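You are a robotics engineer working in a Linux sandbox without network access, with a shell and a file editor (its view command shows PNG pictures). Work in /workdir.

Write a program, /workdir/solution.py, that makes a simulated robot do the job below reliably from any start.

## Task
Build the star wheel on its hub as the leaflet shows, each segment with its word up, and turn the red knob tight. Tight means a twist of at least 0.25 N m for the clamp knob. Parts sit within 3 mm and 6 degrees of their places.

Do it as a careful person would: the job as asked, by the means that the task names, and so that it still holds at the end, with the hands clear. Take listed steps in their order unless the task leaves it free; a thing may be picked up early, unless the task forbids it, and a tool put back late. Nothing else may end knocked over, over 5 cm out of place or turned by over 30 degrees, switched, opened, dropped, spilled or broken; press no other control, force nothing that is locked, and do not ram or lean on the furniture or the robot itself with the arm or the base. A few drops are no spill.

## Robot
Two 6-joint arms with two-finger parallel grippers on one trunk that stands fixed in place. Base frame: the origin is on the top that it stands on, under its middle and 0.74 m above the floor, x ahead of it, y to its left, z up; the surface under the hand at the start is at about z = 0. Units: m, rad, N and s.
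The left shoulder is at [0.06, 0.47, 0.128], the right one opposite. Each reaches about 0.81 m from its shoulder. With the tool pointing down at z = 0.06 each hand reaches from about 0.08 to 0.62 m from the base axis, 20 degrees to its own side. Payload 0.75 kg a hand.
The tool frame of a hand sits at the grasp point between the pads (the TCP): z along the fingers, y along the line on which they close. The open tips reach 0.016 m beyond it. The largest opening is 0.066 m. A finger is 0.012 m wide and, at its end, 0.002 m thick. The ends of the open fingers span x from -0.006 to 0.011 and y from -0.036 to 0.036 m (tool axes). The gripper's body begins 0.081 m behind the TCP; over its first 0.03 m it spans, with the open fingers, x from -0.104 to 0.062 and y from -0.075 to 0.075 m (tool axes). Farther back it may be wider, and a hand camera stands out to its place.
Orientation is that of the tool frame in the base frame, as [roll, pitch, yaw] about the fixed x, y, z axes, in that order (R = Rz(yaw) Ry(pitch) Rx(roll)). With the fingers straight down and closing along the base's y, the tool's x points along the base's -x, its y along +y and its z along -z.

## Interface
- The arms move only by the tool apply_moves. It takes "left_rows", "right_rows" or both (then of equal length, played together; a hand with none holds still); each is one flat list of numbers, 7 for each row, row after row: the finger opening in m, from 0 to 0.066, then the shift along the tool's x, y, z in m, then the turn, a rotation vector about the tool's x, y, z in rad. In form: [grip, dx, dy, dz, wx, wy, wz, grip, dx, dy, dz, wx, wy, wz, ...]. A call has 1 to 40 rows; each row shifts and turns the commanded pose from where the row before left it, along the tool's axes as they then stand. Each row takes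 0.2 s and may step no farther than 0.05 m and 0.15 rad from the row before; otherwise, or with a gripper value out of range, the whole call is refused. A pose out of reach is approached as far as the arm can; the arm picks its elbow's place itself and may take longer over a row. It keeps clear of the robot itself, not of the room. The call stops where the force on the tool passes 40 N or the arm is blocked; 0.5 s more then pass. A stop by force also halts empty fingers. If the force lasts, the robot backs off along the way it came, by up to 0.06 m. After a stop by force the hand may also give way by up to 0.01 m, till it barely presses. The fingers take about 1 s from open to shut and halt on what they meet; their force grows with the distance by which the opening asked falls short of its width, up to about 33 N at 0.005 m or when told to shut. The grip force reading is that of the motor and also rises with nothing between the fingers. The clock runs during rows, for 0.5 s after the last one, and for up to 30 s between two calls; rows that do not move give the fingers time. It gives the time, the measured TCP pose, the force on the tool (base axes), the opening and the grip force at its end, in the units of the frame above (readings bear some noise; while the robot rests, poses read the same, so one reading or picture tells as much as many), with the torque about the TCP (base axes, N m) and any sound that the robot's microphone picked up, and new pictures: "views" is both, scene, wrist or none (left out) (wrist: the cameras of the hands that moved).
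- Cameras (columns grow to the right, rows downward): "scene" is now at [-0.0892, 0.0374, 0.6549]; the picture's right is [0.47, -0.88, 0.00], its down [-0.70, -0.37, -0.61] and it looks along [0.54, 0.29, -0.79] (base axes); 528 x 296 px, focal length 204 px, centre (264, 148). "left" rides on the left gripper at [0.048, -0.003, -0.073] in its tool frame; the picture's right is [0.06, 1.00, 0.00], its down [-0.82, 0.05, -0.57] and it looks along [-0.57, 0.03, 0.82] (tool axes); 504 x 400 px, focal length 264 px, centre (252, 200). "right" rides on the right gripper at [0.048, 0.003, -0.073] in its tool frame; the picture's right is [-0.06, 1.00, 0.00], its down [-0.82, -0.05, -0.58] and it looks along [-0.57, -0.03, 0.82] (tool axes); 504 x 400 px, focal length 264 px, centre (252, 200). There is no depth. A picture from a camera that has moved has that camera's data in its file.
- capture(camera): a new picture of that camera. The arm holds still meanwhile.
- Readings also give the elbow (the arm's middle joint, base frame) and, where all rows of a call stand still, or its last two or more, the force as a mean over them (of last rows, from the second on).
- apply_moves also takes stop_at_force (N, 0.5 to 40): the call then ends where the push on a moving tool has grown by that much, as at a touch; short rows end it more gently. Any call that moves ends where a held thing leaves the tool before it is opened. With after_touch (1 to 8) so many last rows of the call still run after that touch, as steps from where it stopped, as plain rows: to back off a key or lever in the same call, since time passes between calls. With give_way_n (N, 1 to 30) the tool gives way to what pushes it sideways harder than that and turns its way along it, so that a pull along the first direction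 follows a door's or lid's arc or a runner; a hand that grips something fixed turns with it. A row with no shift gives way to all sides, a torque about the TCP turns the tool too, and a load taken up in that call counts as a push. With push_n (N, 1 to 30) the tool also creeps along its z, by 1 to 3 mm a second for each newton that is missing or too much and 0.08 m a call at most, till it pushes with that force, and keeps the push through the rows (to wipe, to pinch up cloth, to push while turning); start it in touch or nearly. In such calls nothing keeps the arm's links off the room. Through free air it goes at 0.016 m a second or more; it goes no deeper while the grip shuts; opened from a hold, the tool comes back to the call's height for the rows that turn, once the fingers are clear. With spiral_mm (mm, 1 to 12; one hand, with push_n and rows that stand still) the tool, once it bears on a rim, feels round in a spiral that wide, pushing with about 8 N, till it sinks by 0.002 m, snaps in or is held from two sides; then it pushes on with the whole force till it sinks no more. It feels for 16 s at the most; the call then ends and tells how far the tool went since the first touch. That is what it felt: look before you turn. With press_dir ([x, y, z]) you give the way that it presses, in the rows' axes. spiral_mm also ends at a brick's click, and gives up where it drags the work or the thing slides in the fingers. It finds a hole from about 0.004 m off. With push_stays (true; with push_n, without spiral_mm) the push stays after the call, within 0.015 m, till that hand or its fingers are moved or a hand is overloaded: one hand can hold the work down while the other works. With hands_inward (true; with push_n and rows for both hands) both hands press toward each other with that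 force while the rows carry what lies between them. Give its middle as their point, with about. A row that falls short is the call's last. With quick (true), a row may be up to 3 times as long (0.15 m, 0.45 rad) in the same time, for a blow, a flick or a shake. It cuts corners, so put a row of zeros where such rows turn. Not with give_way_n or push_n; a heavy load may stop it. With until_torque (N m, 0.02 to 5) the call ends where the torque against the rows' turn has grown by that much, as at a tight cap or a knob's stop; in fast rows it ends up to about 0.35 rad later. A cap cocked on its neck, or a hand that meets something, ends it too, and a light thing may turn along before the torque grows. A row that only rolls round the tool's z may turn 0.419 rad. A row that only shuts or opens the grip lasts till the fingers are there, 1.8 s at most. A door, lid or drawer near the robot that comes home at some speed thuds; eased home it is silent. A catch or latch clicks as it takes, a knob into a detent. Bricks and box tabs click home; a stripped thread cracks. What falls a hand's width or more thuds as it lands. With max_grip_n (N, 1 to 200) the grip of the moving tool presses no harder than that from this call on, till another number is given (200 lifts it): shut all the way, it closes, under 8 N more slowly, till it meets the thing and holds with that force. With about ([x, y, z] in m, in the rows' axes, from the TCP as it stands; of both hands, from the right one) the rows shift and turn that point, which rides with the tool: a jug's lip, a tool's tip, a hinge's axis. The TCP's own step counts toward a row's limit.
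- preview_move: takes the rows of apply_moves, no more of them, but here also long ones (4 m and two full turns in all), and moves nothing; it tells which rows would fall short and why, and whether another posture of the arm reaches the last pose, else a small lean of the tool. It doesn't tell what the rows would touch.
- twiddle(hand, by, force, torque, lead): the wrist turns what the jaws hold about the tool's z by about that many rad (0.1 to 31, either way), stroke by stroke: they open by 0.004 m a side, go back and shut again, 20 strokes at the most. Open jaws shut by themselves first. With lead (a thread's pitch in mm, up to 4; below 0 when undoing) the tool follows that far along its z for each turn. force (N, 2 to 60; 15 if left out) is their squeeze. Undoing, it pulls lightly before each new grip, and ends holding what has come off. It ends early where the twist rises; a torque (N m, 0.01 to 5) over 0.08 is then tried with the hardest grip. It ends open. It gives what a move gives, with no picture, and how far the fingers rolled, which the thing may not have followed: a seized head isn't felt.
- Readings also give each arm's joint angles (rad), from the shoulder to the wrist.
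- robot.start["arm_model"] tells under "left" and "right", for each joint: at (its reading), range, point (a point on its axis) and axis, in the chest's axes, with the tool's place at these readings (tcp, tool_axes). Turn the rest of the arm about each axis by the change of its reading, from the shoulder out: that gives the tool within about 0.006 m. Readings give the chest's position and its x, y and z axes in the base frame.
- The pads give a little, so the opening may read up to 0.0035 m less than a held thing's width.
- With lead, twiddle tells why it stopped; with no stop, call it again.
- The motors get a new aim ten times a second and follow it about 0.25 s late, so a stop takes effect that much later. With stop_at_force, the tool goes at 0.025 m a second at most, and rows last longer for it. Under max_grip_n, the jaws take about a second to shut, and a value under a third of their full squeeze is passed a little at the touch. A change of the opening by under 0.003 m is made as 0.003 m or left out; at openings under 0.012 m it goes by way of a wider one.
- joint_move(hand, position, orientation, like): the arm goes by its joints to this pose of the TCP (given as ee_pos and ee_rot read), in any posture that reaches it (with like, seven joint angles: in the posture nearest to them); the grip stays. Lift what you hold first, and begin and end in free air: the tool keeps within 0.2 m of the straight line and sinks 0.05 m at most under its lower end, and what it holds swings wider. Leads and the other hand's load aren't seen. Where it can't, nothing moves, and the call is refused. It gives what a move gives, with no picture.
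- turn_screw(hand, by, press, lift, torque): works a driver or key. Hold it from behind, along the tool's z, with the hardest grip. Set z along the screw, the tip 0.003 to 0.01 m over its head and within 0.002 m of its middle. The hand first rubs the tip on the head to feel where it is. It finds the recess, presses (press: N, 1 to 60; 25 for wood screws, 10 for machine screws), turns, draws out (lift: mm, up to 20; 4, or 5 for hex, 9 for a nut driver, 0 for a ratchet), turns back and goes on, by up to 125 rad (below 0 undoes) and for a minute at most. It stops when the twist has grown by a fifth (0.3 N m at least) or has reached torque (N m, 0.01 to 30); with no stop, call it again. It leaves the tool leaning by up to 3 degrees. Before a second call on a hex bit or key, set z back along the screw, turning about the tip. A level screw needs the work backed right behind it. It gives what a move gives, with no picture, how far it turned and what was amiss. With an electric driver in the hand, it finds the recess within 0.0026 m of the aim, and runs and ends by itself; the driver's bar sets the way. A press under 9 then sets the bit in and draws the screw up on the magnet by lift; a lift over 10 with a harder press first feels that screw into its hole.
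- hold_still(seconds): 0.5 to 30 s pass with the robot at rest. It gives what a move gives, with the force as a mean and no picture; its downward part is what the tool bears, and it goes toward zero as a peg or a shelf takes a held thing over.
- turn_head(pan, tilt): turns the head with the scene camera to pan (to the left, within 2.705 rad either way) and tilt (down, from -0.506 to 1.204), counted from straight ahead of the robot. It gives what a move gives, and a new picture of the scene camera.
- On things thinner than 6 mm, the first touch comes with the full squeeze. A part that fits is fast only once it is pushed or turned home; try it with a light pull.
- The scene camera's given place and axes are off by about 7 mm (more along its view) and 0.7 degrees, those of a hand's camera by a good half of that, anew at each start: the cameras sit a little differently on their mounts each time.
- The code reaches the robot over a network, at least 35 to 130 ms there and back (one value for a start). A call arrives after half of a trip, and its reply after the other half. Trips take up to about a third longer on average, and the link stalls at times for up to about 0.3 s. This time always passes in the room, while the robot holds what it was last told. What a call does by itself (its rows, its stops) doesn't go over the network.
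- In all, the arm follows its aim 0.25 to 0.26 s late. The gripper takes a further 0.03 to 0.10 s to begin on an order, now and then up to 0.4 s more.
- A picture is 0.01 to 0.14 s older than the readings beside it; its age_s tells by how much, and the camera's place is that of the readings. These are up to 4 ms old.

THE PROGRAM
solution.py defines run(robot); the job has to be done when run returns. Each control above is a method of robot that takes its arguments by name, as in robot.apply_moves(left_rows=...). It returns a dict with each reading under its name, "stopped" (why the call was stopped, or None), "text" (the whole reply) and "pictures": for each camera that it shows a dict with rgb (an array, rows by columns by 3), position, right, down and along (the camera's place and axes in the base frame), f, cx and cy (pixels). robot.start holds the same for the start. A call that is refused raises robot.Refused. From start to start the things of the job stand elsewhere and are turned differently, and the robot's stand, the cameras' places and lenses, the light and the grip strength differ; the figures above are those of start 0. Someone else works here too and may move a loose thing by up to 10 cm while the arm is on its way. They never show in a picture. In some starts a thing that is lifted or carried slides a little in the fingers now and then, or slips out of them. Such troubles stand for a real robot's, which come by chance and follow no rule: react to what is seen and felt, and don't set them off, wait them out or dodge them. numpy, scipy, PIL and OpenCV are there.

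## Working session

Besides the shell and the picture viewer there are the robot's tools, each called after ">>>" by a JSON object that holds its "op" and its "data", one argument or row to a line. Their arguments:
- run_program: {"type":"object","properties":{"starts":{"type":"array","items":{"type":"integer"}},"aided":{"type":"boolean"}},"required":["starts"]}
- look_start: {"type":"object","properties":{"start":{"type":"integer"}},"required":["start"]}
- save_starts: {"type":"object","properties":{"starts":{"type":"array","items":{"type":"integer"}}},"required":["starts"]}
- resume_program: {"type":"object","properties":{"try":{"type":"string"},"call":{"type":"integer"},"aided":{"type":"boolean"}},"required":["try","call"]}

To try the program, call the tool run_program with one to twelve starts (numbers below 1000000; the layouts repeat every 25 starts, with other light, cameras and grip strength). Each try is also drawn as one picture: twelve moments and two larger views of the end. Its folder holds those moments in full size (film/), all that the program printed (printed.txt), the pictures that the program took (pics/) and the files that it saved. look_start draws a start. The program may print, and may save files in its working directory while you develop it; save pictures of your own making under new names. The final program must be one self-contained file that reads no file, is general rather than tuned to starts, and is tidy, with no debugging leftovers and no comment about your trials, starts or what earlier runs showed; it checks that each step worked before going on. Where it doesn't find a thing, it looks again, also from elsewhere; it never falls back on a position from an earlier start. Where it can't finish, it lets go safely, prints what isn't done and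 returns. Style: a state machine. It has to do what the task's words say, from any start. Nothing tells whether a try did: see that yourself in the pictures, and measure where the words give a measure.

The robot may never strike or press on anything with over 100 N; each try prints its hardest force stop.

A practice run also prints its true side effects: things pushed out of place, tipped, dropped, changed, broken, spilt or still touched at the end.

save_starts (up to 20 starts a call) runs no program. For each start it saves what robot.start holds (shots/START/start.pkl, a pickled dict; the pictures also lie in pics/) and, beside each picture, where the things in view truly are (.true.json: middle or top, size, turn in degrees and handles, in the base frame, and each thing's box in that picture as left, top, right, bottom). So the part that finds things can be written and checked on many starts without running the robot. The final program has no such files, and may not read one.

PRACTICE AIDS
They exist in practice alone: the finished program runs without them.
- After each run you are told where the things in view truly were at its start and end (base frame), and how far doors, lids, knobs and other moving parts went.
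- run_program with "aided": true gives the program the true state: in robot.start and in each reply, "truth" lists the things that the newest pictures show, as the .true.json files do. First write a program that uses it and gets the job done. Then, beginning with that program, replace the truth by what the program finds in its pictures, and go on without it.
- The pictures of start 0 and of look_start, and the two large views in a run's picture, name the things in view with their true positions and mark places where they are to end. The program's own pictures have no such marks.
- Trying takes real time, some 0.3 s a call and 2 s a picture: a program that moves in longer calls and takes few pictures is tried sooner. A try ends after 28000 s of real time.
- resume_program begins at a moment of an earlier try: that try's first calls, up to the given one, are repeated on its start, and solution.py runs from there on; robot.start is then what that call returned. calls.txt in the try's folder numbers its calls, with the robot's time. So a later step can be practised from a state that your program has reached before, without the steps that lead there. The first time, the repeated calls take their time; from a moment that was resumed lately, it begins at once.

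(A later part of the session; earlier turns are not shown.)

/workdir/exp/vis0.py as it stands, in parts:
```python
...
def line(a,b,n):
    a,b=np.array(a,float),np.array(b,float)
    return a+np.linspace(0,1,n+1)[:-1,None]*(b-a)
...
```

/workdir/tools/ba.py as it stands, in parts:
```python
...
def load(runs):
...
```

```bash
cd /workdir; cat exp/vis0.py; cat tools/ba.py; cat view/par.json; cat tools/kfit.py
```

```text
import cv2
UP=np.array([0,0,1.0])
def line(a,b,n):
    a,b=np.array(a,float),np.array(b,float)
    return a+np.linspace(0,1,n+1)[:-1,None]*(b-a)
def arc(c,r,a0,a1,n):
    a=np.linspace(a0,a1,n+1)[:-1]
    return np.array(c)+r*np.c_[np.cos(a),np.sin(a)]
def ang(v): return np.arctan2(v[1],v[0])
def mirrored(half):
    "half runs from the outer middle over +y to the inner middle"
    return np.vstack([half,(half*[1,-1])[:0:-1]])
def seg_outline(R,flat,fw,nx,ny,tip,pc,pa,pr):
    c=pc*np.array([np.cos(pa),np.sin(pa)])
    d=np.arccos((R*R+pc*pc-pr*pr)/(2*R*pc))
    a=R*np.array([np.cos(pa-d),np.sin(pa-d)]);b=R*np.array([np.cos(pa+d),np.sin(pa+d)])
    t=R*np.array([np.cos(tip),np.sin(tip)])
    a0=ang(a-c);a1=ang(b-c)-2*np.pi
    h=np.vstack([arc((0,0),R,0,pa-d,8),arc(c,pr,a0,a1,18),arc((0,0),R,pa+d,tip,8),line(t,(nx,ny),22),line((nx,ny),(flat,fw),3),line((flat,fw),(flat,0),2),[(flat,0)]])
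    return np.vstack([h,(h*[1,-1])[-2:0:-1]])
def spacer_outline(R,flat,fw,nx,ny,tip):
    t=R*np.array([np.cos(tip),np.sin(tip)])
    h=np.vstack([arc((0,0),R,0,tip,14),line(t,(nx,ny),11),line((nx,ny),(flat,fw),3),line((flat,fw),(flat,0),2),[(flat,0)]])
    return np.vstack([h,(h*[1,-1])[-2:0:-1]])
def at_z(P,z): return np.c_[P,np.full(len(P),z)]
class Prism:
    def __init__(s,out,z0,z1,holes=(),hr=0.0035):
        s.out=out;s.z0=z0;s.z1=z1
        nxt=np.roll(out,-1,0);s.mid=(out+nxt)/2;d=nxt-out;s.d=d/np.linalg.norm(d,axis=1)[:,None]
        s.n=np.c_[s.d[:,1],-s.d[:,0]]
        a=np.arange(10)*np.pi/5
        s.hp=np.vstack([np.array(h)+hr*np.c_[np.cos(a),np.sin(a)] for h in holes]) if len(holes) else np.zeros((0,2))
        s.hd=np.tile(np.c_[np.sin(a),-np.cos(a)],(len(holes),1))
        s.mask=np.zeros((400,400),np.uint8)
        cv2.fillPoly(s.mask,[np.round((out/0.0004+200)*16).astype(np.int32)],1,shift=4)
        s.mask=cv2.erode(s.mask,np.ones((3,3),np.uint8))
    def edges(s,eye):
        v=eye[:2]-s.mid;front=np.sum(v*s.n,1)
        side=front*(s.z1-s.z0)/np.sum((eye-at_z(s.mid,s.z1))**2,1)*264
        zs=np.linspace(s.z0,s.z1,6)[1:-1]
        sil=(front>0)!=(np.roll(front,1)>0)
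        P=[at_z(s.mid,s.z1),at_z(s.mid,s.z0),at_z(s.hp,s.z1)]+[at_z(s.out,z) for z in zs]
        D=[at_z(s.d,0),at_z(s.d,0),at_z(s.hd,0)]+[np.tile(UP,(len(s.out),1))]*4
        ok=[(side<0.3)|(side>3),side>3,np.ones(len(s.hp),bool)]+[sil]*4
        return np.vstack(P),np.vstack(D),np.concatenate(ok)
    def blocks(s,P,eye):
        V=eye-P;t0,t1=span(P,V,s.z0+3e-4,s.z1-3e-4)
        t=t0[:,None]+(t1-t0)[:,None]*np.linspace(0,1,12)
        ij=np.clip(np.round((P[:,None,:2]+t[...,None]*V[:,None,:2])/0.0004+200),0,399).astype(int)
        return (t1>t0)&s.mask[ij[...,1],ij[...,0]].any(1)
def span(P,V,z0,z1):
    vz=np.where(np.abs(V[:,2])<1e-9,1e-9,V[:,2])
    a=(z0-P[:,2])/vz;b=(z1-P[:,2])/vz
    return np.clip(np.minimum(a,b),0,1),np.clip(np.maximum(a,b),0,1)
class Cyl:
    def __init__(s,c,r,z0,z1,nl,ntop,nbot,rtop=None):
        s.c=np.array(c,float);s.r=r;s.z0=z0;s.z1=z1;s.nl=nl;s.nt=ntop;s.nb=nbot;s.rt=r if rtop is None else rtop
    def edges(s,eye):
        v=eye[:2]-s.c;dist=np.linalg.norm(v);az=ang(v);h=np.arccos(min(1,s.r/dist))
        P=[];D=[];ok=[]
        steep=dist/max(eye[2]-s.z1,1e-3)
        for sg in(1,-1):
            z=np.linspace(s.z0,s.z1,2*s.nl+1)[1::2];rr=np.linspace(s.r,s.rt,2*s.nl+1)[1::2]
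            u=np.array([np.cos(az+sg*h),np.sin(az+sg*h)])
            P.append(np.c_[s.c+rr[:,None]*u,z]);d=np.r_[u*(s.rt-s.r),s.z1-s.z0];D.append(np.tile(sg*d/np.linalg.norm(d),(s.nl,1)));ok.append(np.full(s.nl,(h>0.5)&(steep>0.12)))
        for n,z,r,top in((s.nt,s.z1,s.rt,1),(s.nb,s.z0,s.r,0)):
            a=az+(np.arange(n)+.5)*2*np.pi/max(n,1);u=np.c_[np.cos(a),np.sin(a)]
            p=at_z(s.c+r*u,z);P.append(p);D.append(np.c_[-u[:,1],u[:,0],np.zeros(n)])
            side=np.sum((eye-p)[:,:2]*u,1)*(s.z1-s.z0)/np.sum((eye-p)**2,1)*264
            ok.append((side<0.3)|(side>2.5) if top else side>2.5)
        return np.vstack(P),np.vstack(D),np.concatenate(ok)
    def blocks(s,P,eye):
        V=eye-P;t0,t1=span(P,V,s.z0+3e-4,s.z1-3e-4);q=P[:,:2]-s.c
        t=np.clip(-np.sum(q*V[:,:2],1)/(np.sum(V[:,:2]**2,1)+1e-12),t0,t1)
        return (t1>t0)&(np.linalg.norm(q+t[:,None]*V[:,:2],axis=1)<min(s.r,s.rt)-2e-4)
def xf(T,P): return P@T[:3,:3].T+T[:3,3]
class View:
    def __init__(s,pic):
        s.rgb=pic['rgb'];s.img=s.rgb.astype(np.float32);s.f=pic['f'];s.c=np.array([pic['cx'],pic['cy']])-.5
        u,_,v=np.linalg.svd(np.array([pic['right'],pic['down'],pic['along']]).T)
        s.read=pose(u@v,pic['position']);s.free=np.ones(s.rgb.shape[:2],np.uint8)
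    def proj(s,Q): return Q[:,:2]/np.maximum(Q[:,2:],1e-3)*s.f+s.c
    def inside(s,uv):
        h,w=s.free.shape;i=np.round(uv).astype(int)
        ok=(i[:,0]>2)&(i[:,0]<w-3)&(i[:,1]>2)&(i[:,1]<h-3)
        return ok&(s.free[np.clip(i[:,1],0,h-1),np.clip(i[:,0],0,w-1)]>0)
    def search(s,uv,n,R):
        o=np.arange(-R-1.5,R+1.6,0.5);t=np.c_[-n[:,1],n[:,0]]
        prof=0
        for k in(-1,0,1):
            g=(uv+k*t)[:,None]+o[None,:,None]*n[:,None];g=g.astype(np.float32)
            prof=prof+cv2.remap(s.img,g[...,0],g[...,1],cv2.INTER_LINEAR,borderMode=cv2.BORDER_REPLICATE)/3
        G=np.linalg.norm(prof[:,4:]+prof[:,3:-1]-prof[:,1:-3]-prof[:,:-4],axis=2)/2;o=o[2:-2]
        a,b,c=G[:,:-2],G[:,1:-1],G[:,2:]
        pk=(b>=a)&(b>c)&(b>14)
        off=o[1:-1]+0.25*(a-c)/np.minimum(a-2*b+c,-1e-6)
        sc=np.where(pk,b,0);k=np.argsort(-sc,1)[:,:3]
        return np.take_along_axis(off,k,1),np.take_along_axis(sc,k,1)
exec(open('exp/lib0.py').read());exec(open('exp/kin.py').read());exec(open('exp/vis0.py').read())
import sys,glob,json,os
par=dict(R=.0745,flat=.014,fw=.005,nx=.0085,ny=.0122,tip=1.025,pc=.070,pa=.5236,prg=.0185,prw=.0112,hx=.032,hy=.014,hr=.0035,hrs=.0035,
 sR=.047,sflat=.020,sfw=.006,snx=.0155,sny=.013,stip=.72,fz=.022,fz0=.016,pr=.003,pz=.078,pt=.082,ptr=.0018,postr=.008,postz=.072,thr=.005,wz=.004,kz0=.018,kz1=.033,kr=.020,ka=.0015,nr=.010,px=.032,py=.014,fr=.0495,wr=.029,tz=.092,df=0.,k1=0.,dcx=0.,dcy=0.)
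if os.path.exists('view/par.json'): par.update(json.load(open('view/par.json')))
def projp(v,Q,p):
    x=Q[:,:2]/np.maximum(Q[:,2:],1e-3);r2=np.minimum(np.sum(x*x,1,keepdims=True),2)
    return x*(1+p['k1']*r2)*v.f*(1+p['df'])+v.c+np.array([p['dcx'],p['dcy']])*v.f
View.proj=lambda v,Q:projp(v,Q,par)
def shapes(p):
    H=[(p['hx'],p['hy']),(p['hx'],-p['hy'])]
    so=lambda r:seg_outline(*[p[k] for k in'R flat fw nx ny tip pc pa'.split()],r)
    hub=[Cyl((0,0),p['fr'],p['fz0'],p['fz'],0,80,0),Cyl((0,0),p['postr'],p['fz'],p['postz'],10,12,10),Cyl((0,0),p['thr'],p['postz'],p['tz'],5,12,0)]
    for k in range(3):
        for sg in(1,-1):
            c=(Rz(k*2*np.pi/3)@[p['px'],sg*p['py'],0])[:2]
            hub+=[Cyl(c,p['pr'],p['fz'],p['pz'],10,0,6),Cyl(c,p['pr'],p['pz'],p['pt'],0,8,0,p['ptr'])]
    a=np.arange(48)*np.pi/24
    ko=(p['kr']+p['ka']*np.cos(6*a))[:,None]*np.c_[np.cos(a),np.sin(a)]
    return dict(green=[Prism(so(p['prg']),0,.014,H,p['hr'])],white=[Prism(so(p['prw']),0,.012,H,p['hr'])],
      spacer=[Prism(spacer_outline(*[p[k] for k in'sR sflat sfw snx sny stip'.split()]),0,.028,H,p['hrs'])],hub=hub,
      knob=[Cyl((0,0),p['wr'],0,p['wz'],0,48,48),Cyl((0,0),p['nr'],p['wz'],p['kz0'],3,0,12),Prism(ko,p['kz0'],p['kz1'])])
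def kind(n):
    for k,v in(('green star','green'),('white star','white'),('spacer','spacer'),('hub','hub'),('clamp','knob')):
        if k in n: return v
def truepose(t):
    k=kind(t['name']);y=np.radians(t['yaw']-(0 if k=='knob' else 90));off={'green':.0411,'white':.0411,'spacer':.0306}.get(k,0)
    return np.array([t['centre'][0]-off*np.cos(y),t['centre'][1]-off*np.sin(y),y])
def P3(x): return pose(Rz(x[2]),[x[0],x[1],0])
def dpose(d): return pose(rotm(d[3:]),d[:3])
def mkview(r):
    v=View(r['pictures']['left']);g=v.rgb.max(2)
    w=r.get('left_width',.066);sh=(0.066-w)/2*2700
    for poly in([(0,158),(170+sh,128),(176+sh,158),(76+sh*1.8,400),(0,400)],[(504,180),(344-sh,138),(335-sh,168),(416-sh*1.8,400),(504,400)]):
        cv2.fillPoly(v.free,[np.array(poly,np.int32)],0)
    v.rep=r;return v
def load(runs):
    V=[]
    for run,upto in runs:
        L=pickle.load(open(glob.glob(f'runs/{run}*')[0]+'/log.pkl','rb'));last=None
        for t,r in L[:upto]:
            if 'left_ee_pos' in r: last=r
            if 'left' in r.get('pictures',{}) and t not in('leaf','grip'):
                rr=dict(last);rr.update(r);V.append(mkview(rr));V[-1].tag=t
    return V,[t for t in L[0][1]['truth'] if kind(t['name'])]
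def samples(v,C,objs,S):
    out=[]
    eyes=[xf(inv(P3(x)),C[:3,3]) for k,x in objs]
    for i,(k,x) in enumerate(objs):
        T=inv(C)@P3(x)
        if T[2,3]<0.03 or np.linalg.norm(T[:3,3])>0.4 or np.abs(T[:2,3]/T[2,3]).max()>1.6: continue
        E=[s.edges(eyes[i]) for s in S[k]];P,D,ok=[np.concatenate(e) for e in zip(*E)]
        Q=xf(T,P);ok&=(Q[:,2]>.03)&v.inside(v.proj(Q));idx=np.flatnonzero(ok)
        for j,(k2,x2) in enumerate(objs):
            if np.hypot(*(x2-x)[:2])>.25: continue
            Pj=xf(inv(P3(x2))@P3(x),P[idx]);b=np.zeros(len(idx),bool)
            for s in S[k2]: b|=s.blocks(Pj,eyes[j])
            idx=idx[~b]
        if len(idx)<8: continue
        uv=v.proj(Q[idx]);t=v.proj(xf(T,P[idx]+1e-3*D[idx]))-uv;l=np.linalg.norm(t,axis=1);g=l>0.15
        n=np.c_[t[:,1],-t[:,0]]/l[:,None]
        out.append((i,idx[g],uv[g],n[g]))
    return out
def points(k,S,eye): return np.concatenate([s.edges(eye)[0] for s in S[k]])
def draw(v,C,objs,S,z=2):
    o=cv2.resize(v.rgb,None,fx=z,fy=z,interpolation=cv2.INTER_CUBIC)
    for i,idx,uv,n in samples(v,C,objs,S):
        for p in uv: cv2.circle(o,tuple(np.round(((p+.5)*z-.5)*8).astype(int)),8,(255,0,255),-1,cv2.LINE_AA,3)
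    return o
def ba(V,objs,keys,sched,Cs):
    for R,sig,free in sched:
        S=shapes(par);ks=keys if free else [];S2=[]
        for k in ks: p=dict(par);p[k]+=1e-5;S2.append((shapes(p),p))
        n=6*len(V)+3*len(objs)+len(ks);H=np.zeros((n,n));b=np.zeros(n);res=[]
        for vi,v in enumerate(V):
            C=Cs[vi]
            for i,idx,uv,nn in samples(v,C,objs,S):
                k,x=objs[i];off,sc=v.search(uv,nn,R)
                cost=np.where(sc>0,sc/(sc+30)/(1+(off/(2*sig))**2),0);j=cost.argmax(1);r=off[np.arange(len(j)),j];st=sc[np.arange(len(j)),j]
                w=st/(st+30)/(1+(r/sig)**2)**2/0.25
                eye=xf(inv(P3(x)),C[:3,3]);P=points(k,S,eye)[idx];f=lambda C,x,P,p=par:np.sum((projp(v,xf(inv(C)@P3(x),P),p)-uv)*nn,1)/1e-5
                J=[f(C@dpose(e*1e-5),x,P) for e in np.eye(6)]+[f(C,x+e*1e-5,P)*free for e in np.eye(3)]+[f(C,x,points(k,s2,eye)[idx],p2) for s2,p2 in S2]
                J=np.array(J).T;ii=np.r_[6*vi:6*vi+6,6*len(V)+3*i:6*len(V)+3*i+3,n-len(ks):n]
                H[np.ix_(ii,ii)]+=J.T@(J*w[:,None]);b[ii]+=J.T@(w*r);res.append(r[(st>0)&(abs(r)<1.5)])
            E=inv(C)@v.read;e=np.r_[E[:3,3],rotv(E[:3,:3])];W=1/np.array([.004]*3+[.02]*3)**2*(1 if free else 30)
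            ii=np.arange(6*vi,6*vi+6);H[ii,ii]+=W;b[ii]+=W*e
        for i,(k,x) in enumerate(objs):
            ii=np.arange(3)+6*len(V)+3*i;W=1/np.array([.0001,.0001,.004])**2;H[ii,ii]+=W;b[ii]+=W*(X0[i]-x)
        ii=np.arange(n-len(ks),n);H[ii,ii]+=[1/(.02 if k in('tip','pa','stip','df','k1','dcx','dcy') else .001)**2 for k in ks]
        d=np.linalg.solve(H,b)
        for vi in range(len(V)): Cs[vi]=Cs[vi]@dpose(d[6*vi:6*vi+6])
        for i in range(len(objs)): objs[i]=(objs[i][0],objs[i][1]+d[6*len(V)+3*i:6*len(V)+3*i+3])
        for k,e in zip(ks,d[n-len(ks):]): par[k]+=e
        res=np.concatenate(res);print(R,sig,len(res),res.std().round(3),flush=True)
    return H
if __name__=='__main__':
    V,T=load([('004',99),('005',40),('006',30)])
    objs=[(kind(t['name']),truepose(t)) for t in T];X0=[x.copy() for k,x in objs]
    Cs=[v.read.copy() for v in V]
    ba(V,objs,list(par),[(14,7,0)]*4+[(10,4,0)]*5+[(6,2,1)]*4+[(4,1,1)]*4+[(3,.8,1)]*6,Cs)
    print({k:round(float(v)*1000,2) for k,v in par.items()});json.dump(par,open('view/par.json','w'))
    for (k,x),x0 in zip(objs,X0): print(k,(x-x0)*1000)
    for v,C in zip(V[:0],Cs):
        print(v.tag,np.round((C[:3,3]-v.read[:3,3])*1000,1),np.round(rotv(C[:3,:3]@v.read[:3,:3].T)*1000),'cam',np.round((inv(v.read)@C)[:3,3]*1000,1),np.round(rotv((inv(v.read)@C)[:3,:3])*1000))
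    pickle.dump([(v.rep,C) for v,C in zip(V,Cs)],open('view/cams.pkl','wb'))
    S=shapes(par);ims=[draw(V[i],Cs[i],objs,S) for i in(2,10,23,31)]
    cv2.imwrite('view/a.png',np.vstack([np.hstack(ims[:2]),np.hstack(ims[2:])])[...,::-1])
{"R": 0.07415739533934879, "flat": 0.013977283105908971, "fw": 0.004926707321626772, "nx": 0.008156578390642247, "ny": 0.012330487474029287, "tip": 1.035480818186445, "pc": 0.070230843026493, "pa": 0.5235839481833049, "prg": 0.01917513230031462, "prw": 0.01146890843959138, "hx": 0.03200454101355613, "hy": 0.014253199382703108, "hr": 0.0031839332564439615, "hrs": 0.0032601438923827676, "sR": 0.045776562135477906, "sflat": 0.01961226378060036, "sfw": 0.004679210323648856, "snx": 0.015173896342621463, "sny": 0.013364935651614136, "stip": 0.7272863608603956, "fz": 0.02180566588999947, "fz0": 0.016, "pr": 0.002868272524361141, "pz": 0.07800058404449252, "pt": 0.08140544807585538, "ptr": 0.0016930878259778716, "postr": 0.007956168122688638, "postz": 0.07254961907005147, "thr": 0.004908496488137827, "wz": 0.004153940232293273, "kz0": 0.020864138031706305, "kz1": 0.034086087934407504, "kr": 0.019512666682459812, "ka": -0.0014353069311210493, "nr": 0.009497456927878076, "px": 0.03209818254091941, "py": 0.014280679512622314, "fr": 0.04882047995917241, "wr": 0.028650649692825547, "tz": 0.091458720001196, "df": 0.002309849192717263, "k1": 0.0006479399651750247, "dcx": 0.0006426673960198375, "dcy": 0.002112395246428217}exec(open('exp/lib0.py').read());exec(open('exp/kin.py').read());exec(open('exp/vis0.py').read())
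from scipy.optimize import least_squares
D=pickle.load(open('view/cams.pkl','rb'))
k=Kin(pickle.load(open('shots/0/start.pkl','rb')))
def dpose(d): return pose(rotm(d[3:]),d[:3])
rows=[]
for r,C in D:
    T=pose(Rot.from_euler('xyz',r['left_ee_rot']).as_matrix(),r['left_ee_pos']);q=np.array(r['left_joint angles'])[k.J]
    q2,_=k.ik(T,q);v=View(r['pictures']['left'])
    e=k.ik(r['cmd'],q)[0]-q2 if 'cmd' in r else np.zeros(6)
    rows.append((q2,T,v.read,C,e));X=inv(T)@v.read
M=np.mean([inv(T)@rd for q,T,rd,C,e in rows],0);u,_,vv=np.linalg.svd(M[:3,:3]);M[:3,:3]=u@vv
print(M)
A=np.array([np.hstack([T[:3,:3],np.eye(3)]) for q,T,rd,C,e in rows]).reshape(-1,6);y=np.array([rd[:3,3]-T[:3,3] for q,T,rd,C,e in rows]).ravel()
x=np.linalg.lstsq(A,y)[0];print('cam in tool + base offset',x*1000,(A@x-y).std()*1000)
def grav(q):
    T,J=k.fk(q,True);w=T[:3,3]-0.1*T[:3,2]
    Jw=J[:3]+np.cross(J[3:].T,w-T[:3,3]).T
    return -Jw[2]
def model(x,q,e):
    return dpose(x[24:30])@k.fk(q+x[:6]+x[12:18]*grav(q)+x[18:24]*np.tanh(e/.003))@M@dpose(x[6:12])
def res(x,sig,pr=True):
    o=[]
    for q,T,rd,C,e in rows:
        P=model(x,q,e);c=C[:3,3]+.15*C[:3,2];p=P[:3,3]+.15*P[:3,2]
        o.append(np.r_[(p-c)/.0005,rotv(P[:3,:3]@C[:3,:3].T)/.004])
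    return np.r_[np.ravel(o),x/sig] if pr else np.array(o)*[.5,.5,.5,4,4,4]
for name,sg in [('off+mount',[.03,.01,1e-6,1e-6,1e-6]),('+base',[.03,.01,1e-6,1e-6,.01]),('+grav',[.03,.01,.05,1e-6,.01]),('+backlash',[.03,.01,.05,.01,.01])]:
    sig=np.repeat(sg,6);r=least_squares(res,np.zeros(30),args=(sig,),loss='soft_l1',x_scale=sig)
    R=res(r.x,sig,False);print(name,np.median(np.abs(R),0)*1.48);print((r.x*1000).reshape(5,6).round(1))
for a,(q,T,rd,C,e) in zip(R,rows): print(a.round(1),(e*1000).round())
```

View /workdir/start0/pics/000_scene.png

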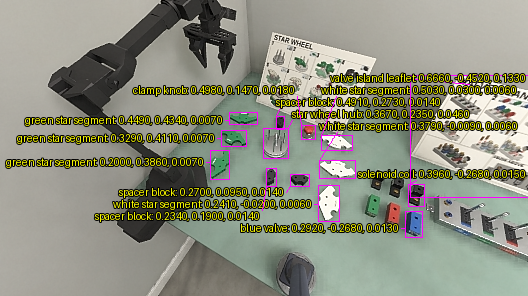

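View /workdir/start0/pics/000_left.png

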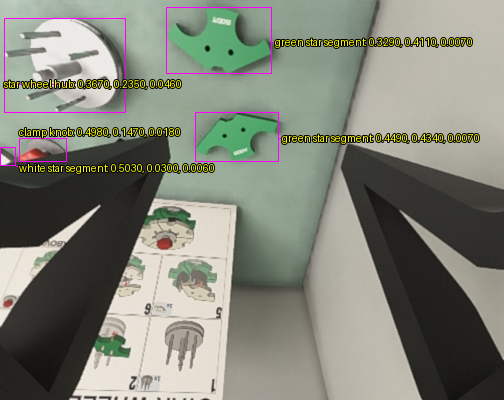

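View /workdir/view/lay.png

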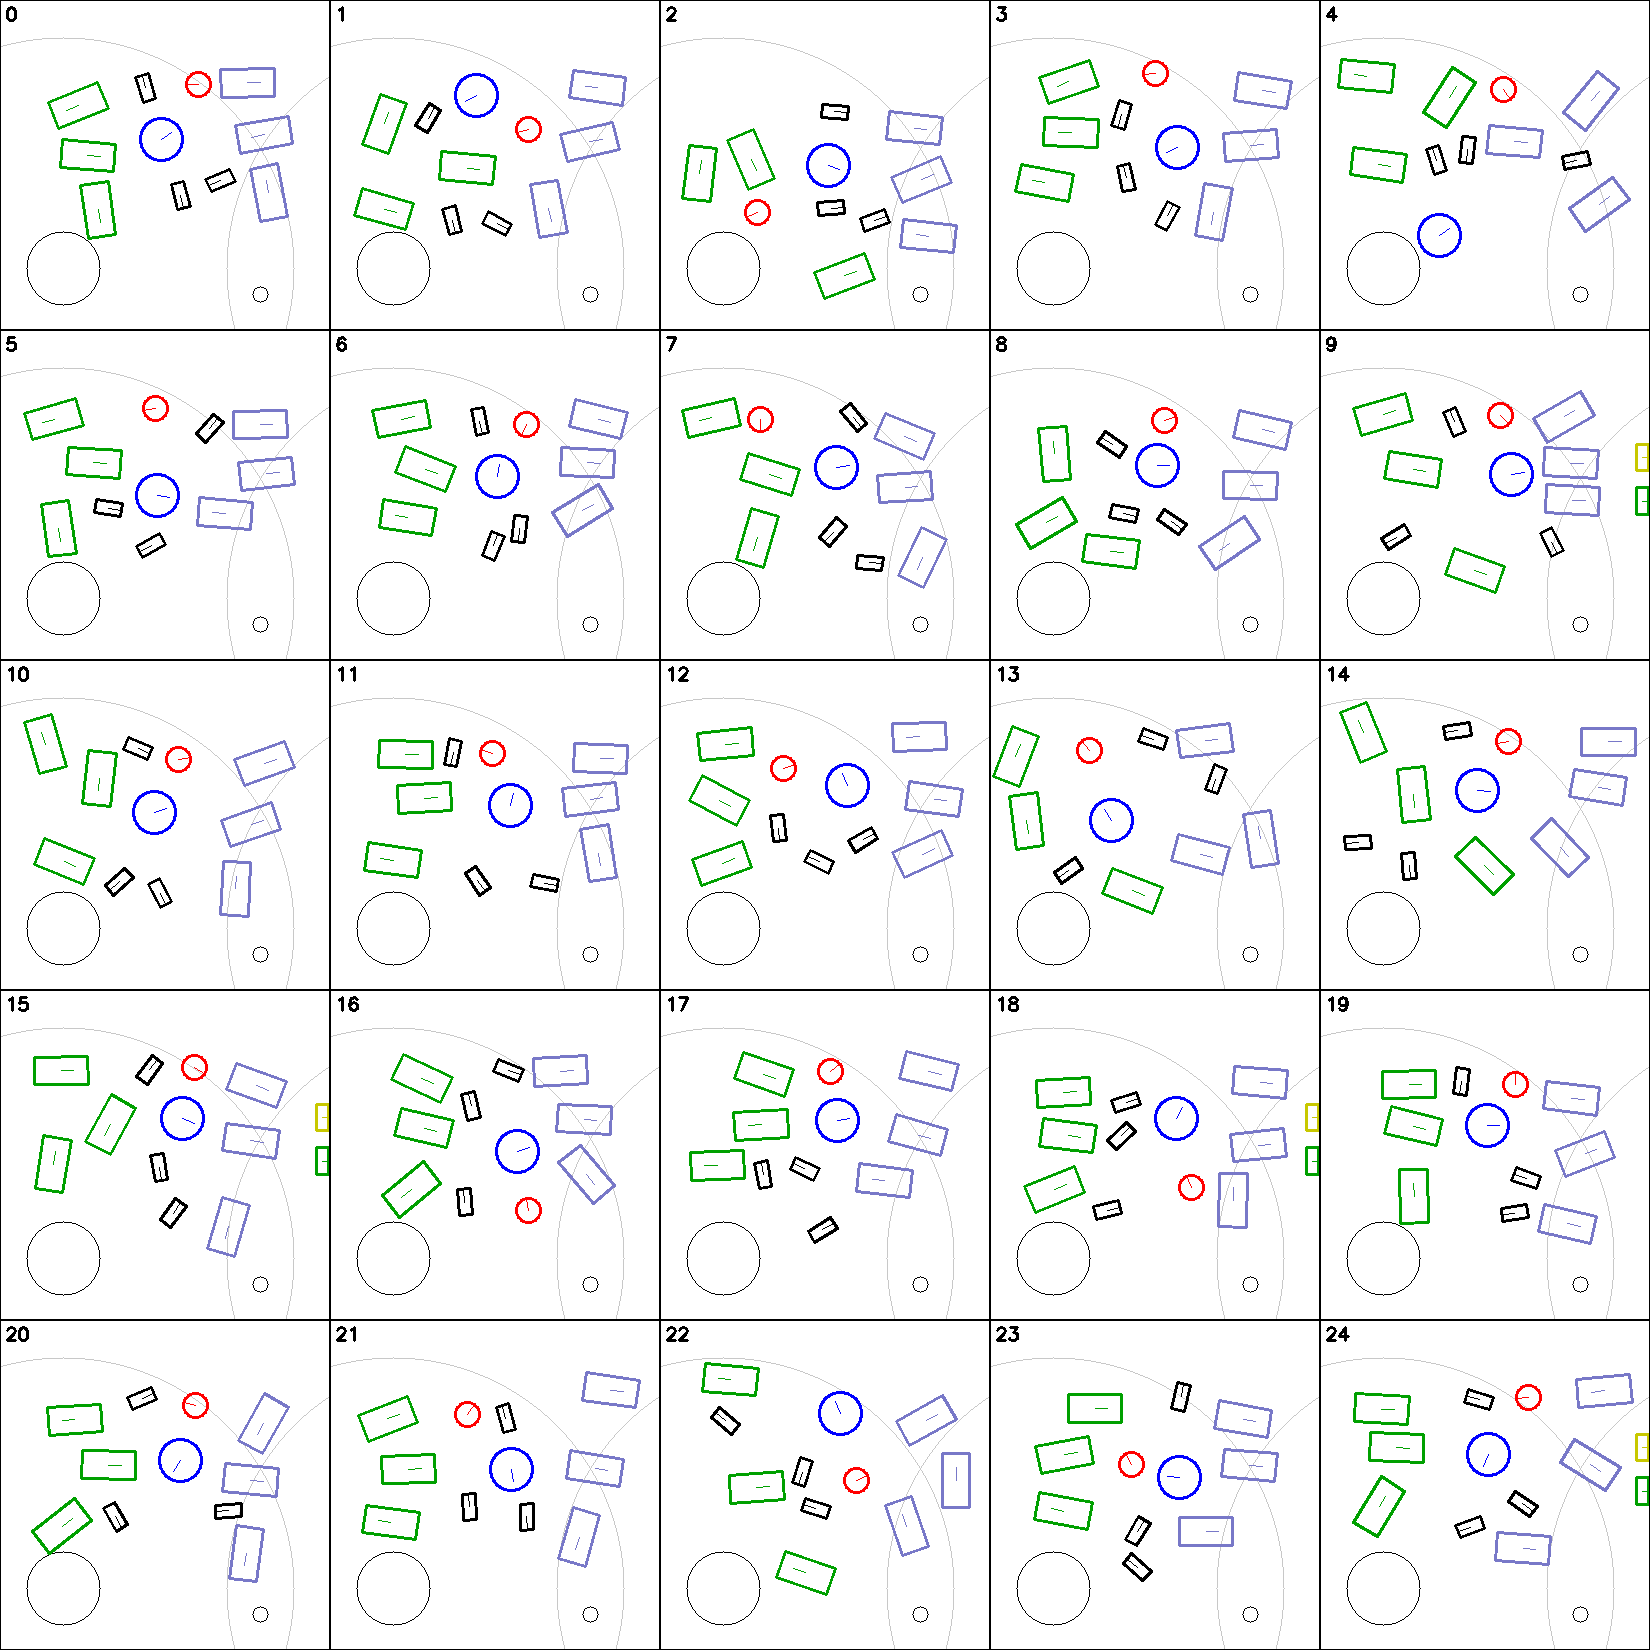

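```bash
cd /workdir; cat tools/mont.py tools/lay2.py; cat exp/e3.py; python3 tools/mont.py 006 grip 3; python3 - <<'E'
import pickle
s=pickle.load(open('shots/0/start.pkl','rb'))
print(s['arm_model']['left'])
print(s['text'])
E
cat shots/0/pics/*scene.true.json | head -c 2500
```

```text
import sys,pickle,glob,numpy as np,cv2
d=sys.argv[1];tags=sys.argv[2].split(',');n=int(sys.argv[3]) if len(sys.argv)>3 else 4
L=pickle.load(open(glob.glob(f'runs/{d}*')[0]+'/log.pkl','rb'));ims=[]
for i,(t,r) in enumerate(L):
    if t in tags:
        for c,p in r.get('pictures',{}).items():
            im=np.zeros((400,504,3),np.uint8);a=p['rgb'][:400,:504];im[:a.shape[0],:a.shape[1]]=a
            cv2.putText(im,f'{i} {t}',(5,18),0,.55,(255,0,255),2);ims.append(im)
while len(ims)%n: ims.append(ims[0]*0)
cv2.imwrite('view/a.png',np.vstack([np.hstack(ims[r*n:r*n+n]) for r in range(len(ims)//n)])[...,::-1])
import pickle, json, numpy as np, cv2
tiles=[]
for i in range(25):
    s=pickle.load(open(f'shots/{i}/start.pkl','rb'))
    t=json.load(open(f'shots/{i}/pics/000_scene.true.json'))['things']
    im=np.full((330,330,3),255,np.uint8)
    P=lambda x,y:(int((0.62-y)*420),int((0.7-x)*420))
    cv2.circle(im,P(.06,.47),int(.09*420),(0,0,0),1)
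    cv2.circle(im,P(.06,.47),int(.55*420),(200,200,200),1)
    cv2.circle(im,P(.06,-.47),int(.55*420),(200,200,200),1)
    cv2.circle(im,P(0,0),8,(0,0,0),1)
    n=0;o=[]
    for x in t:
        c=x['centre'];a=np.radians(x['yaw']);sx,sy=x['size'][:2]
        col={'green':(0,160,0),'white':(200,120,120),'space':(0,0,0),'clamp':(0,0,255),'star ':(255,0,0)}.get(x['name'][:5],(0,200,200))
        pts=[P(c[0]+np.cos(a)*u*sx/2-np.sin(a)*v*sy/2,c[1]+np.sin(a)*u*sx/2+np.cos(a)*v*sy/2) for u,v in[(1,1),(-1,1),(-1,-1),(1,-1)]]
        if 'hub' in x['name'] or 'knob' in x['name']: cv2.circle(im,P(*c[:2]),int(sx/2*420),col,2)
        else: cv2.polylines(im,[np.array(pts)],True,col,2)
        cv2.line(im,P(*c[:2]),P(c[0]+.03*np.cos(a),c[1]+.03*np.sin(a)),col,1)
        if col!=(0,200,200): o.append((x['name'][:5],round(np.hypot(c[0]-.06,c[1]-.47),2),x['tilt']))
    print(i,len(o),[(a,float(b)) for a,b,c in o], set(c for a,b,c in o))
    cv2.putText(im,str(i),(5,20),0,.6,(0,0,0),2);cv2.rectangle(im,(0,0),(329,329),(0,0,0))
    tiles.append(im)
cv2.imwrite('view/lay.png',np.vstack([np.hstack(tiles[r*5:r*5+5]) for r in range(5)]))
def run(robot):
    a=Arm2(robot);b=Arm2(robot,'right');b.log=a.log
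    def shot(T,tag):
        a.to(T,'',hold=1);a.snap(tag)
    a.to(pose(Rz(-0.8)@DOWN,[0.33,0.2,0.2]))
    for tag,c in [('spacer',[0.27,0.095,0.028]),('white',[0.241,-0.02,0.012]),('knob',[0.498,0.147,0.03])]:
        az=np.arctan2(c[1]-0.47,c[0]-0.06)
        a.to(look(c,0.24,az,-0.3))
        for yaw,tilt,d in ([(0,0.3,0.14),(1.2,0.0,0.14),(-1.2,-0.3,0.14)] if tag=='spacer' else [(0,0.1,0.15),(0.6,-0.1,0.15),(-0.3,-0.6,0.15)]):
            shot(look(c,d,az+yaw,tilt),tag)
        if tag=='knob': shot(look([0.498,0.147,0.02],0.14,az-0.3,-0.9),tag)
        a.to(look(c,0.24,az,-0.3))
    R=Ry(-0.55)@DOWN
    for y,z in [(0.10,0.24),(0.18,0.24)]:
        shot(pose(R,[0.6,y,z]),'leaf')
    a.to(pose(DOWN,[0.33,0.1,0.16]))
    b.jm(look([0.33,0.1,0.22],0.24,np.pi/2,-1.2));b.snap('fing')
    shot(pose(Rz(-np.pi/2)@DOWN,[0.33,0.1,0.16]),'x');b.snap('fing')
    shot(pose(Rz(np.pi/2)@DOWN,[0.33,0.1,0.16]),'x');b.snap('fing')
    b.to(look([0.33,0.1,0.19],0.17,np.pi/2,-1.2));b.snap('fing')
    shot(pose(DOWN,[0.33,0.1,0.16]),'x');b.snap('fing')
    for g in (0.05,0.04,0.03,0.02):
        a.grip=g
        a.to(a.cmd,hold=4);a.snap('grip')
    a.save()
{'at': [0.08255, -0.17767, 0.0, 1.50517, -0.00175, 1.83277, 0.08168], 'range': [[-3.05433, 3.05433], [-1.81514, 1.22173], [0.0, 0.0], [0.03491, 3.10669], [-3.05433, 3.05433], [-1.8326, 2.19911], [-3.05433, 3.05433]], 'point': [[0.06, 0.47, -0.048], [0.06, 0.47, 0.0], [0.06, 0.47, 0.0], [0.0656, 0.4695, 0.3058], [0.259, 0.4535, 0.354], [0.3557, 0.4455, 0.3781], [0.3538, 0.4459, 0.2734]], 'axis': [[0.0, 0.0, -1.0], [0.0824, 0.9966, 0.0], [0.0, 0.0, 0.0], [0.0824, 0.9966, 0.0], [-0.9672, 0.08, -0.241], [0.082, 0.9966, 0.0017], [0.0184, -0.0033, 0.9998]], 'slides': [False, False, False, False, False, False, False], 'tcp': [0.3521, 0.4462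, 0.1784], 'tool_axes': [[-0.9998, -0.0004, 0.0176], [-0.0003, 1.0, 0.0033], [-0.0176, 0.0033, -0.9998]]}
clock: 0.0
left_ee_pos: [0.352, 0.4462, 0.3063]
left_ee_rot: [3.138, -0.017, -3.141]
left_force: [-0.5, -0.3, 0.5]
left_ft_torque: [-0.03, -0.06, 0.0]
left_width: 0.0659
left_grip_force: 0.0
left_joint angles: [0.082, -0.178, 0.0, 1.504, -0.002, 1.833, 0.082]
left_elbow: [0.0661, 0.47, 0.434]
right_ee_pos: [0.3949, -0.4696, 0.2021]
right_ee_rot: [3.141, -0.019, -3.135]
right_force: [-0.3, -0.8, 0.6]
right_ft_torque: [-0.01, 0.0, 0.0]
right_width: 0.0659
right_grip_force: 0.0
right_joint angles: [0.002, -0.065, 0.0, 1.733, 0.0, 1.492, -0.007]
right_elbow: [0.0998, -0.4701, 0.4311]
chest position: [-0.0001, 0.0, 0.1279]
chest axes: [[1.0, 0.0, 0.0], [0.0, 1.0, 0.0], [0.0, 0.0, 1.0]]
head pan, tilt: [0.487, 0.909]
{"time_s": 0.0, "things": [{"name": "star wheel hub", "centre": [0.367, 0.235, 0.046], "size": [0.1, 0.1, 0.092], "yaw": -53.0, "tilt": 0, "foot_top_z": [0.0, 0.092], "box": [263, 128, 288, 158]}, {"name": "green star segment", "centre": [0.2, 0.386, 0.007], "size": [0.127, 0.066, 0.014], "yaw": -172.0, "tilt": 0, "foot_top_z": [0.0, 0.014], "box": [210, 150, 229, 179]}, {"name": "spacer block", "centre": [0.27, 0.095, 0.014], "size": [0.062, 0.031, 0.028], "yaw": 113.0, "tilt": 0, "foot_top_z": [0.0, 0.028], "box": [290, 174, 309, 186]}, {"name": "white star segment", "centre": [0.241, -0.02, 0.006], "size": [0.127, 0.066, 0.012], "yaw": 11.0, "tilt": 0, "foot_top_z": [0.0, 0.012], "box": [318, 185, 339, 221]}, {"name": "green star segment", "centre": [0.329, 0.411, 0.007], "size": [0.127, 0.066, 0.014], "yaw": -95.0, "tilt": 0, "foot_top_z": [0.0, 0.014], "box": [221, 130, 246, 146]}, {"name": "spacer block", "centre": [0.491, 0.273, 0.014], "size": [0.062,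 0.031, 0.028], "yaw": 17.0, "tilt": 0, "foot_top_z": [0.0, 0.028], "box": [276, 116, 284, 129]}, {"name": "white star segment", "centre": [0.379, -0.009, 0.006], "size": [0.127, 0.066, 0.012], "yaw": 100.0, "tilt": 0, "foot_top_z": [0.0, 0.012], "box": [319, 160, 355, 178]}, {"name": "green star segment", "centre": [0.449, 0.434, 0.007], "size": [0.127, 0.066, 0.014], "yaw": 112.0, "tilt": 0, "foot_top_z": [0.0, 0.014], "box": [229, 112, 257, 124]}, {"name": "spacer block", "centre": [0.234, 0.19, 0.014], "size": [0.062, 0.031, 0.028], "yaw": -166.0, "tilt": 0, "foot_top_z": [0.0, 0.028], "box": [266, 168, 276, 186]}, {"name": "white star segment", "centre": [0.503, 0.03, 0.006], "size": [0.127, 0.066, 0.012], "yaw": -89.0, "tilt": 0, "foot_top_z": [0.0, 0.012], "box": [321, 135, 352, 150]}, {"name": "clamp knob", "centre": [0.498, 0.147, 0.018], "size": [0.058, 0.058, 0.036], "yaw": 88.0, "tilt": 0, "foot_top_z": [0.0, 0.036], "box": [301, 125, 315, 139]}, {"name": "solenoid coil", "centre": [0.396, -0.268, 0.015], "size": [0.028, 0.061, 0.03], "yaw": -90.0, "tilt": 0, "foot_top_z": [0.0, 0.03], "box": [408, 184, 424, 206]}, {"name": "valve island leaflet", "centre": [0.666, -0.452, 0.133], "size": [0.42, 0.193, 0.265], "yaw": -90.0, "tilt": 0, "foot_top_z": [0.0, 0.265], "box": [410, 75, 528, 197]}, {"name": "blue valve", "centre": [0.292, -0.268, 0.013], "size": [0.028, 0.064, 0.026], "yaw": -90.0, "tilt": 0, "foot_top_z": [0.0, 0.026], "box": [405, 211, 422, 237]}, {"name": "fittings block", "cent
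```

View /workdir/view/a.png

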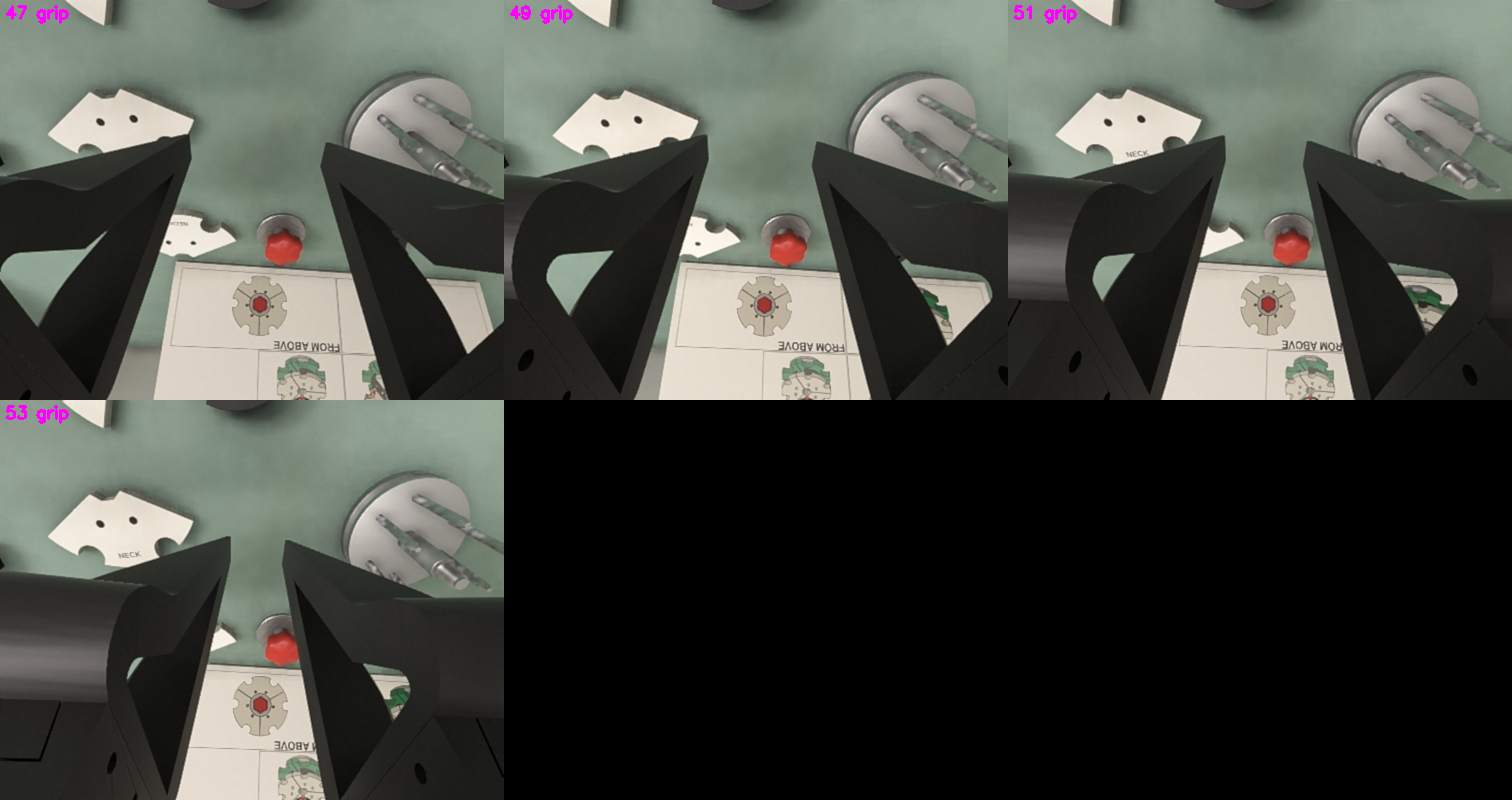

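```bash
cd /workdir; cat tools/t3.py; python3 - <<'E'
import pickle, json, numpy as np, cv2
tiles=[]
for i in range(25):
    s=pickle.load(open(f'shots/{i}/start.pkl','rb'));p=s['pictures']['scene']
    t=json.load(open(f'shots/{i}/pics/000_scene.true.json'))['things']
    n=330;res=1/330
    X,Y=np.meshgrid(0.85-np.arange(n)*res,0.75-np.arange(n)*res,indexing='ij')
    Q=(np.dstack([X,Y,0*X])-p['position'])@np.array([p['right'],p['down'],p['along']]).T
    u=(Q[...,0]/Q[...,2]*p['f']+p['cx']-.5).astype('f');v=(Q[...,1]/Q[...,2]*p['f']+p['cy']-.5).astype('f')
    im=cv2.remap(p['rgb'],u,v,cv2.INTER_CUBIC)
    cv2.line(im,(int((0.75-.585)/res),0),(int((0.75-.585)/res),n),(255,0,255),1)
    cv2.putText(im,str(i),(5,20),0,.6,(255,255,0),2)
    tiles.append(im)
    print(i,s['chest position'],[(x['centre'],x['yaw']) for x in t if 'leaflet' in x['name']],set(x['foot_top_z'][0] for x in t if 'seg' in x['name']),max(x['centre'][1] for x in t if 'seg' in x['name']),s['left_ee_pos'],s['pictures']['left']['f'])
cv2.imwrite('view/a.png',np.vstack([np.hstack(tiles[r*5:r*5+5]) for r in range(5)])[...,::-1])
E
```

```text
exec(open('exp/lib0.py').read());exec(open('exp/kin.py').read())
import cv2,json
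def ortho(p,z=0,res=0.002,x0=0.8,y0=0.75,n=(460,500)):
    r,c=np.mgrid[:n[0],:n[1]]
    P=np.stack([x0-r*res,y0-c*res,np.full(r.shape,z)],-1)-p['position']
    d=P@p['along'];u=P@p['right']/d*p['f']+p['cx'];v=P@p['down']/d*p['f']+p['cy']
    u[d<0.01]=-9
    return cv2.remap(p['rgb'],(u-.5).astype('f4'),(v-.5).astype('f4'),cv2.INTER_LINEAR)
t=[]
for i in [0,1,2,4,9,14,22,24,26,27,28,29]:
    s=pickle.load(open(f'shots/{i}/start.pkl','rb'))
    o=ortho(s['pictures']['scene'])
    for y in (0.6,0.55,0): cv2.line(o,(int((0.75-y)/.002),0),(int((0.75-y)/.002),460),(255,0,0),1)
    for x in (0.6,0): cv2.line(o,(0,int((0.8-x)/.002)),(500,int((0.8-x)/.002)),(255,0,0),1)
    t.append(o)
cv2.imwrite('view/a.png',np.vstack([np.hstack(t[r*4:r*4+4]) for r in range(3)])[...,::-1])
k=Kin(s)
for r,az in [(0.14,0),(0.14,-60),(0.16,-60),(0.2,-30),(0.2,-60),(0.2,-90),(0.25,-60),(0.29,-90),(0.3,-60)]:
  for z in (0.02,0.1,0.15):
    a=np.radians(az);T=pose(Rz(a)@DOWN,[.06+r*np.cos(a),.47+r*np.sin(a),z])
    q,e=k.ik(T,[-a,-.2,2,0,1.3,0])
    corner=-0.3*np.sin(-q[1])
    print(r,az,z,q[[1,2,4]],'corner r',round(corner,3),'y',round(.47+corner*np.sin(a),3),e<1e-4)
0 [-0.0001, 0.0, 0.1279] [([0.666, -0.452, 0.133], -90.0)] {0.0} 0.434 [0.352, 0.4462, 0.3063] 263.5
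1 [0.0001, -0.0, 0.128] [([0.666, -0.452, 0.133], -90.0)] {0.0} 0.491 [0.3223, 0.4653, 0.3069] 263.5
2 [0.0, -0.0001, 0.1279] [([0.566, -0.452, 0.133], -90.0)] {0.0} 0.525 [0.2958, 0.3864, 0.2917] 263.5
3 [-0.0, 0.0001, 0.1281] [([0.666, -0.452, 0.133], -90.0)] {0.0} 0.49 [0.3227, 0.4406, 0.2577] 263.5
4 [0.0, -0.0001, 0.1281] [([0.666, -0.452, 0.133], -90.0)] {0.0} 0.509 [0.3174, 0.3798, 0.3187] 263.5
5 [-0.0, -0.0, 0.1282] [([0.666, -0.452, 0.133], -90.0)] {0.0} 0.491 [0.3043, 0.443, 0.2845] 263.5
6 [-0.0, 0.0001, 0.1279] [([0.666, -0.452, 0.133], -90.0)] {0.0} 0.449 [0.2935, 0.3368, 0.3197] 263.5
7 [-0.0002, -0.0001, 0.128] [([0.666, -0.452, 0.133], -90.0)] {0.0} 0.497 [0.3055, 0.3237, 0.3327] 263.5
8 [0.0, 0.0001, 0.128] [([0.666, -0.452, 0.133], -90.0)] {0.0} 0.486 [0.2958, 0.4634, 0.2999] 263.5
9 [0.0, 0.0, 0.128] [] {0.0} 0.469 [0.2893, 0.3647, 0.2721] 263.5
10 [-0.0002, -0.0, 0.1278] [([0.666, -0.452, 0.133], -90.0)] {0.0} 0.512 [0.334, 0.3936, 0.3344] 263.5
11 [0.0001, 0.0001, 0.1279] [([0.666, -0.452, 0.133], -90.0)] {0.0} 0.47 [0.2904, 0.3016, 0.3295] 263.5
12 [0.0, 0.0001, 0.128] [([0.666, -0.452, 0.133], -90.0)] {0.0} 0.478 [0.3065, 0.4549, 0.2669] 263.5
13 [0.0001, 0.0001, 0.1281] [([0.666, -0.402, 0.133], -90.0)] {0.0} 0.559 [0.2674, 0.3831, 0.3103] 263.5
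14 [0.0, -0.0, 0.1279] [([0.666, -0.452, 0.133], -90.0)] {0.0} 0.516 [0.2814, 0.3591, 0.2947] 263.5
15 [0.0, 0.0001, 0.128] [] {0.0} 0.493 [0.3344, 0.3336, 0.3093] 263.5
16 [-0.0, 0.0001, 0.1279] [([0.666, -0.452, 0.133], -90.0)] {0.0} 0.426 [0.3201, 0.4533, 0.3271] 263.5
17 [0.0001, -0.0001, 0.1281] [([0.666, -0.452, 0.133], -90.0)] {0.0} 0.483 [0.3293, 0.4523, 0.2891] 263.5
18 [-0.0001, -0.0, 0.128] [] {0.0} 0.466 [0.2947, 0.383, 0.3414] 263.5
19 [0.0, -0.0001, 0.1281] [([0.666, -0.452, 0.133], -90.0)] {0.0} 0.408 [0.2867, 0.3795, 0.3461] 263.5
20 [0.0, -0.0001, 0.128] [([0.666, -0.452, 0.133], -90.0)] {0.0} 0.472 [0.3081, 0.41, 0.2474] 263.5
21 [0.0, -0.0001, 0.128] [([0.666, -0.452, 0.133], -90.0)] {0.0} 0.482 [0.2637, 0.3986, 0.2988] 263.5
22 [0.0001, -0.0001, 0.128] [([0.666, -0.452, 0.133], -90.0)] {0.0} 0.452 [0.2551, 0.3918, 0.3074] 263.5
23 [0.0, -0.0001, 0.1277] [([0.666, -0.452, 0.133], -90.0)] {0.0} 0.445 [0.2848, 0.3071, 0.3214] 263.5
24 [0.0002, -0.0, 0.1281] [] {0.0} 0.479 [0.3979, 0.4253, 0.2452] 263.5
```

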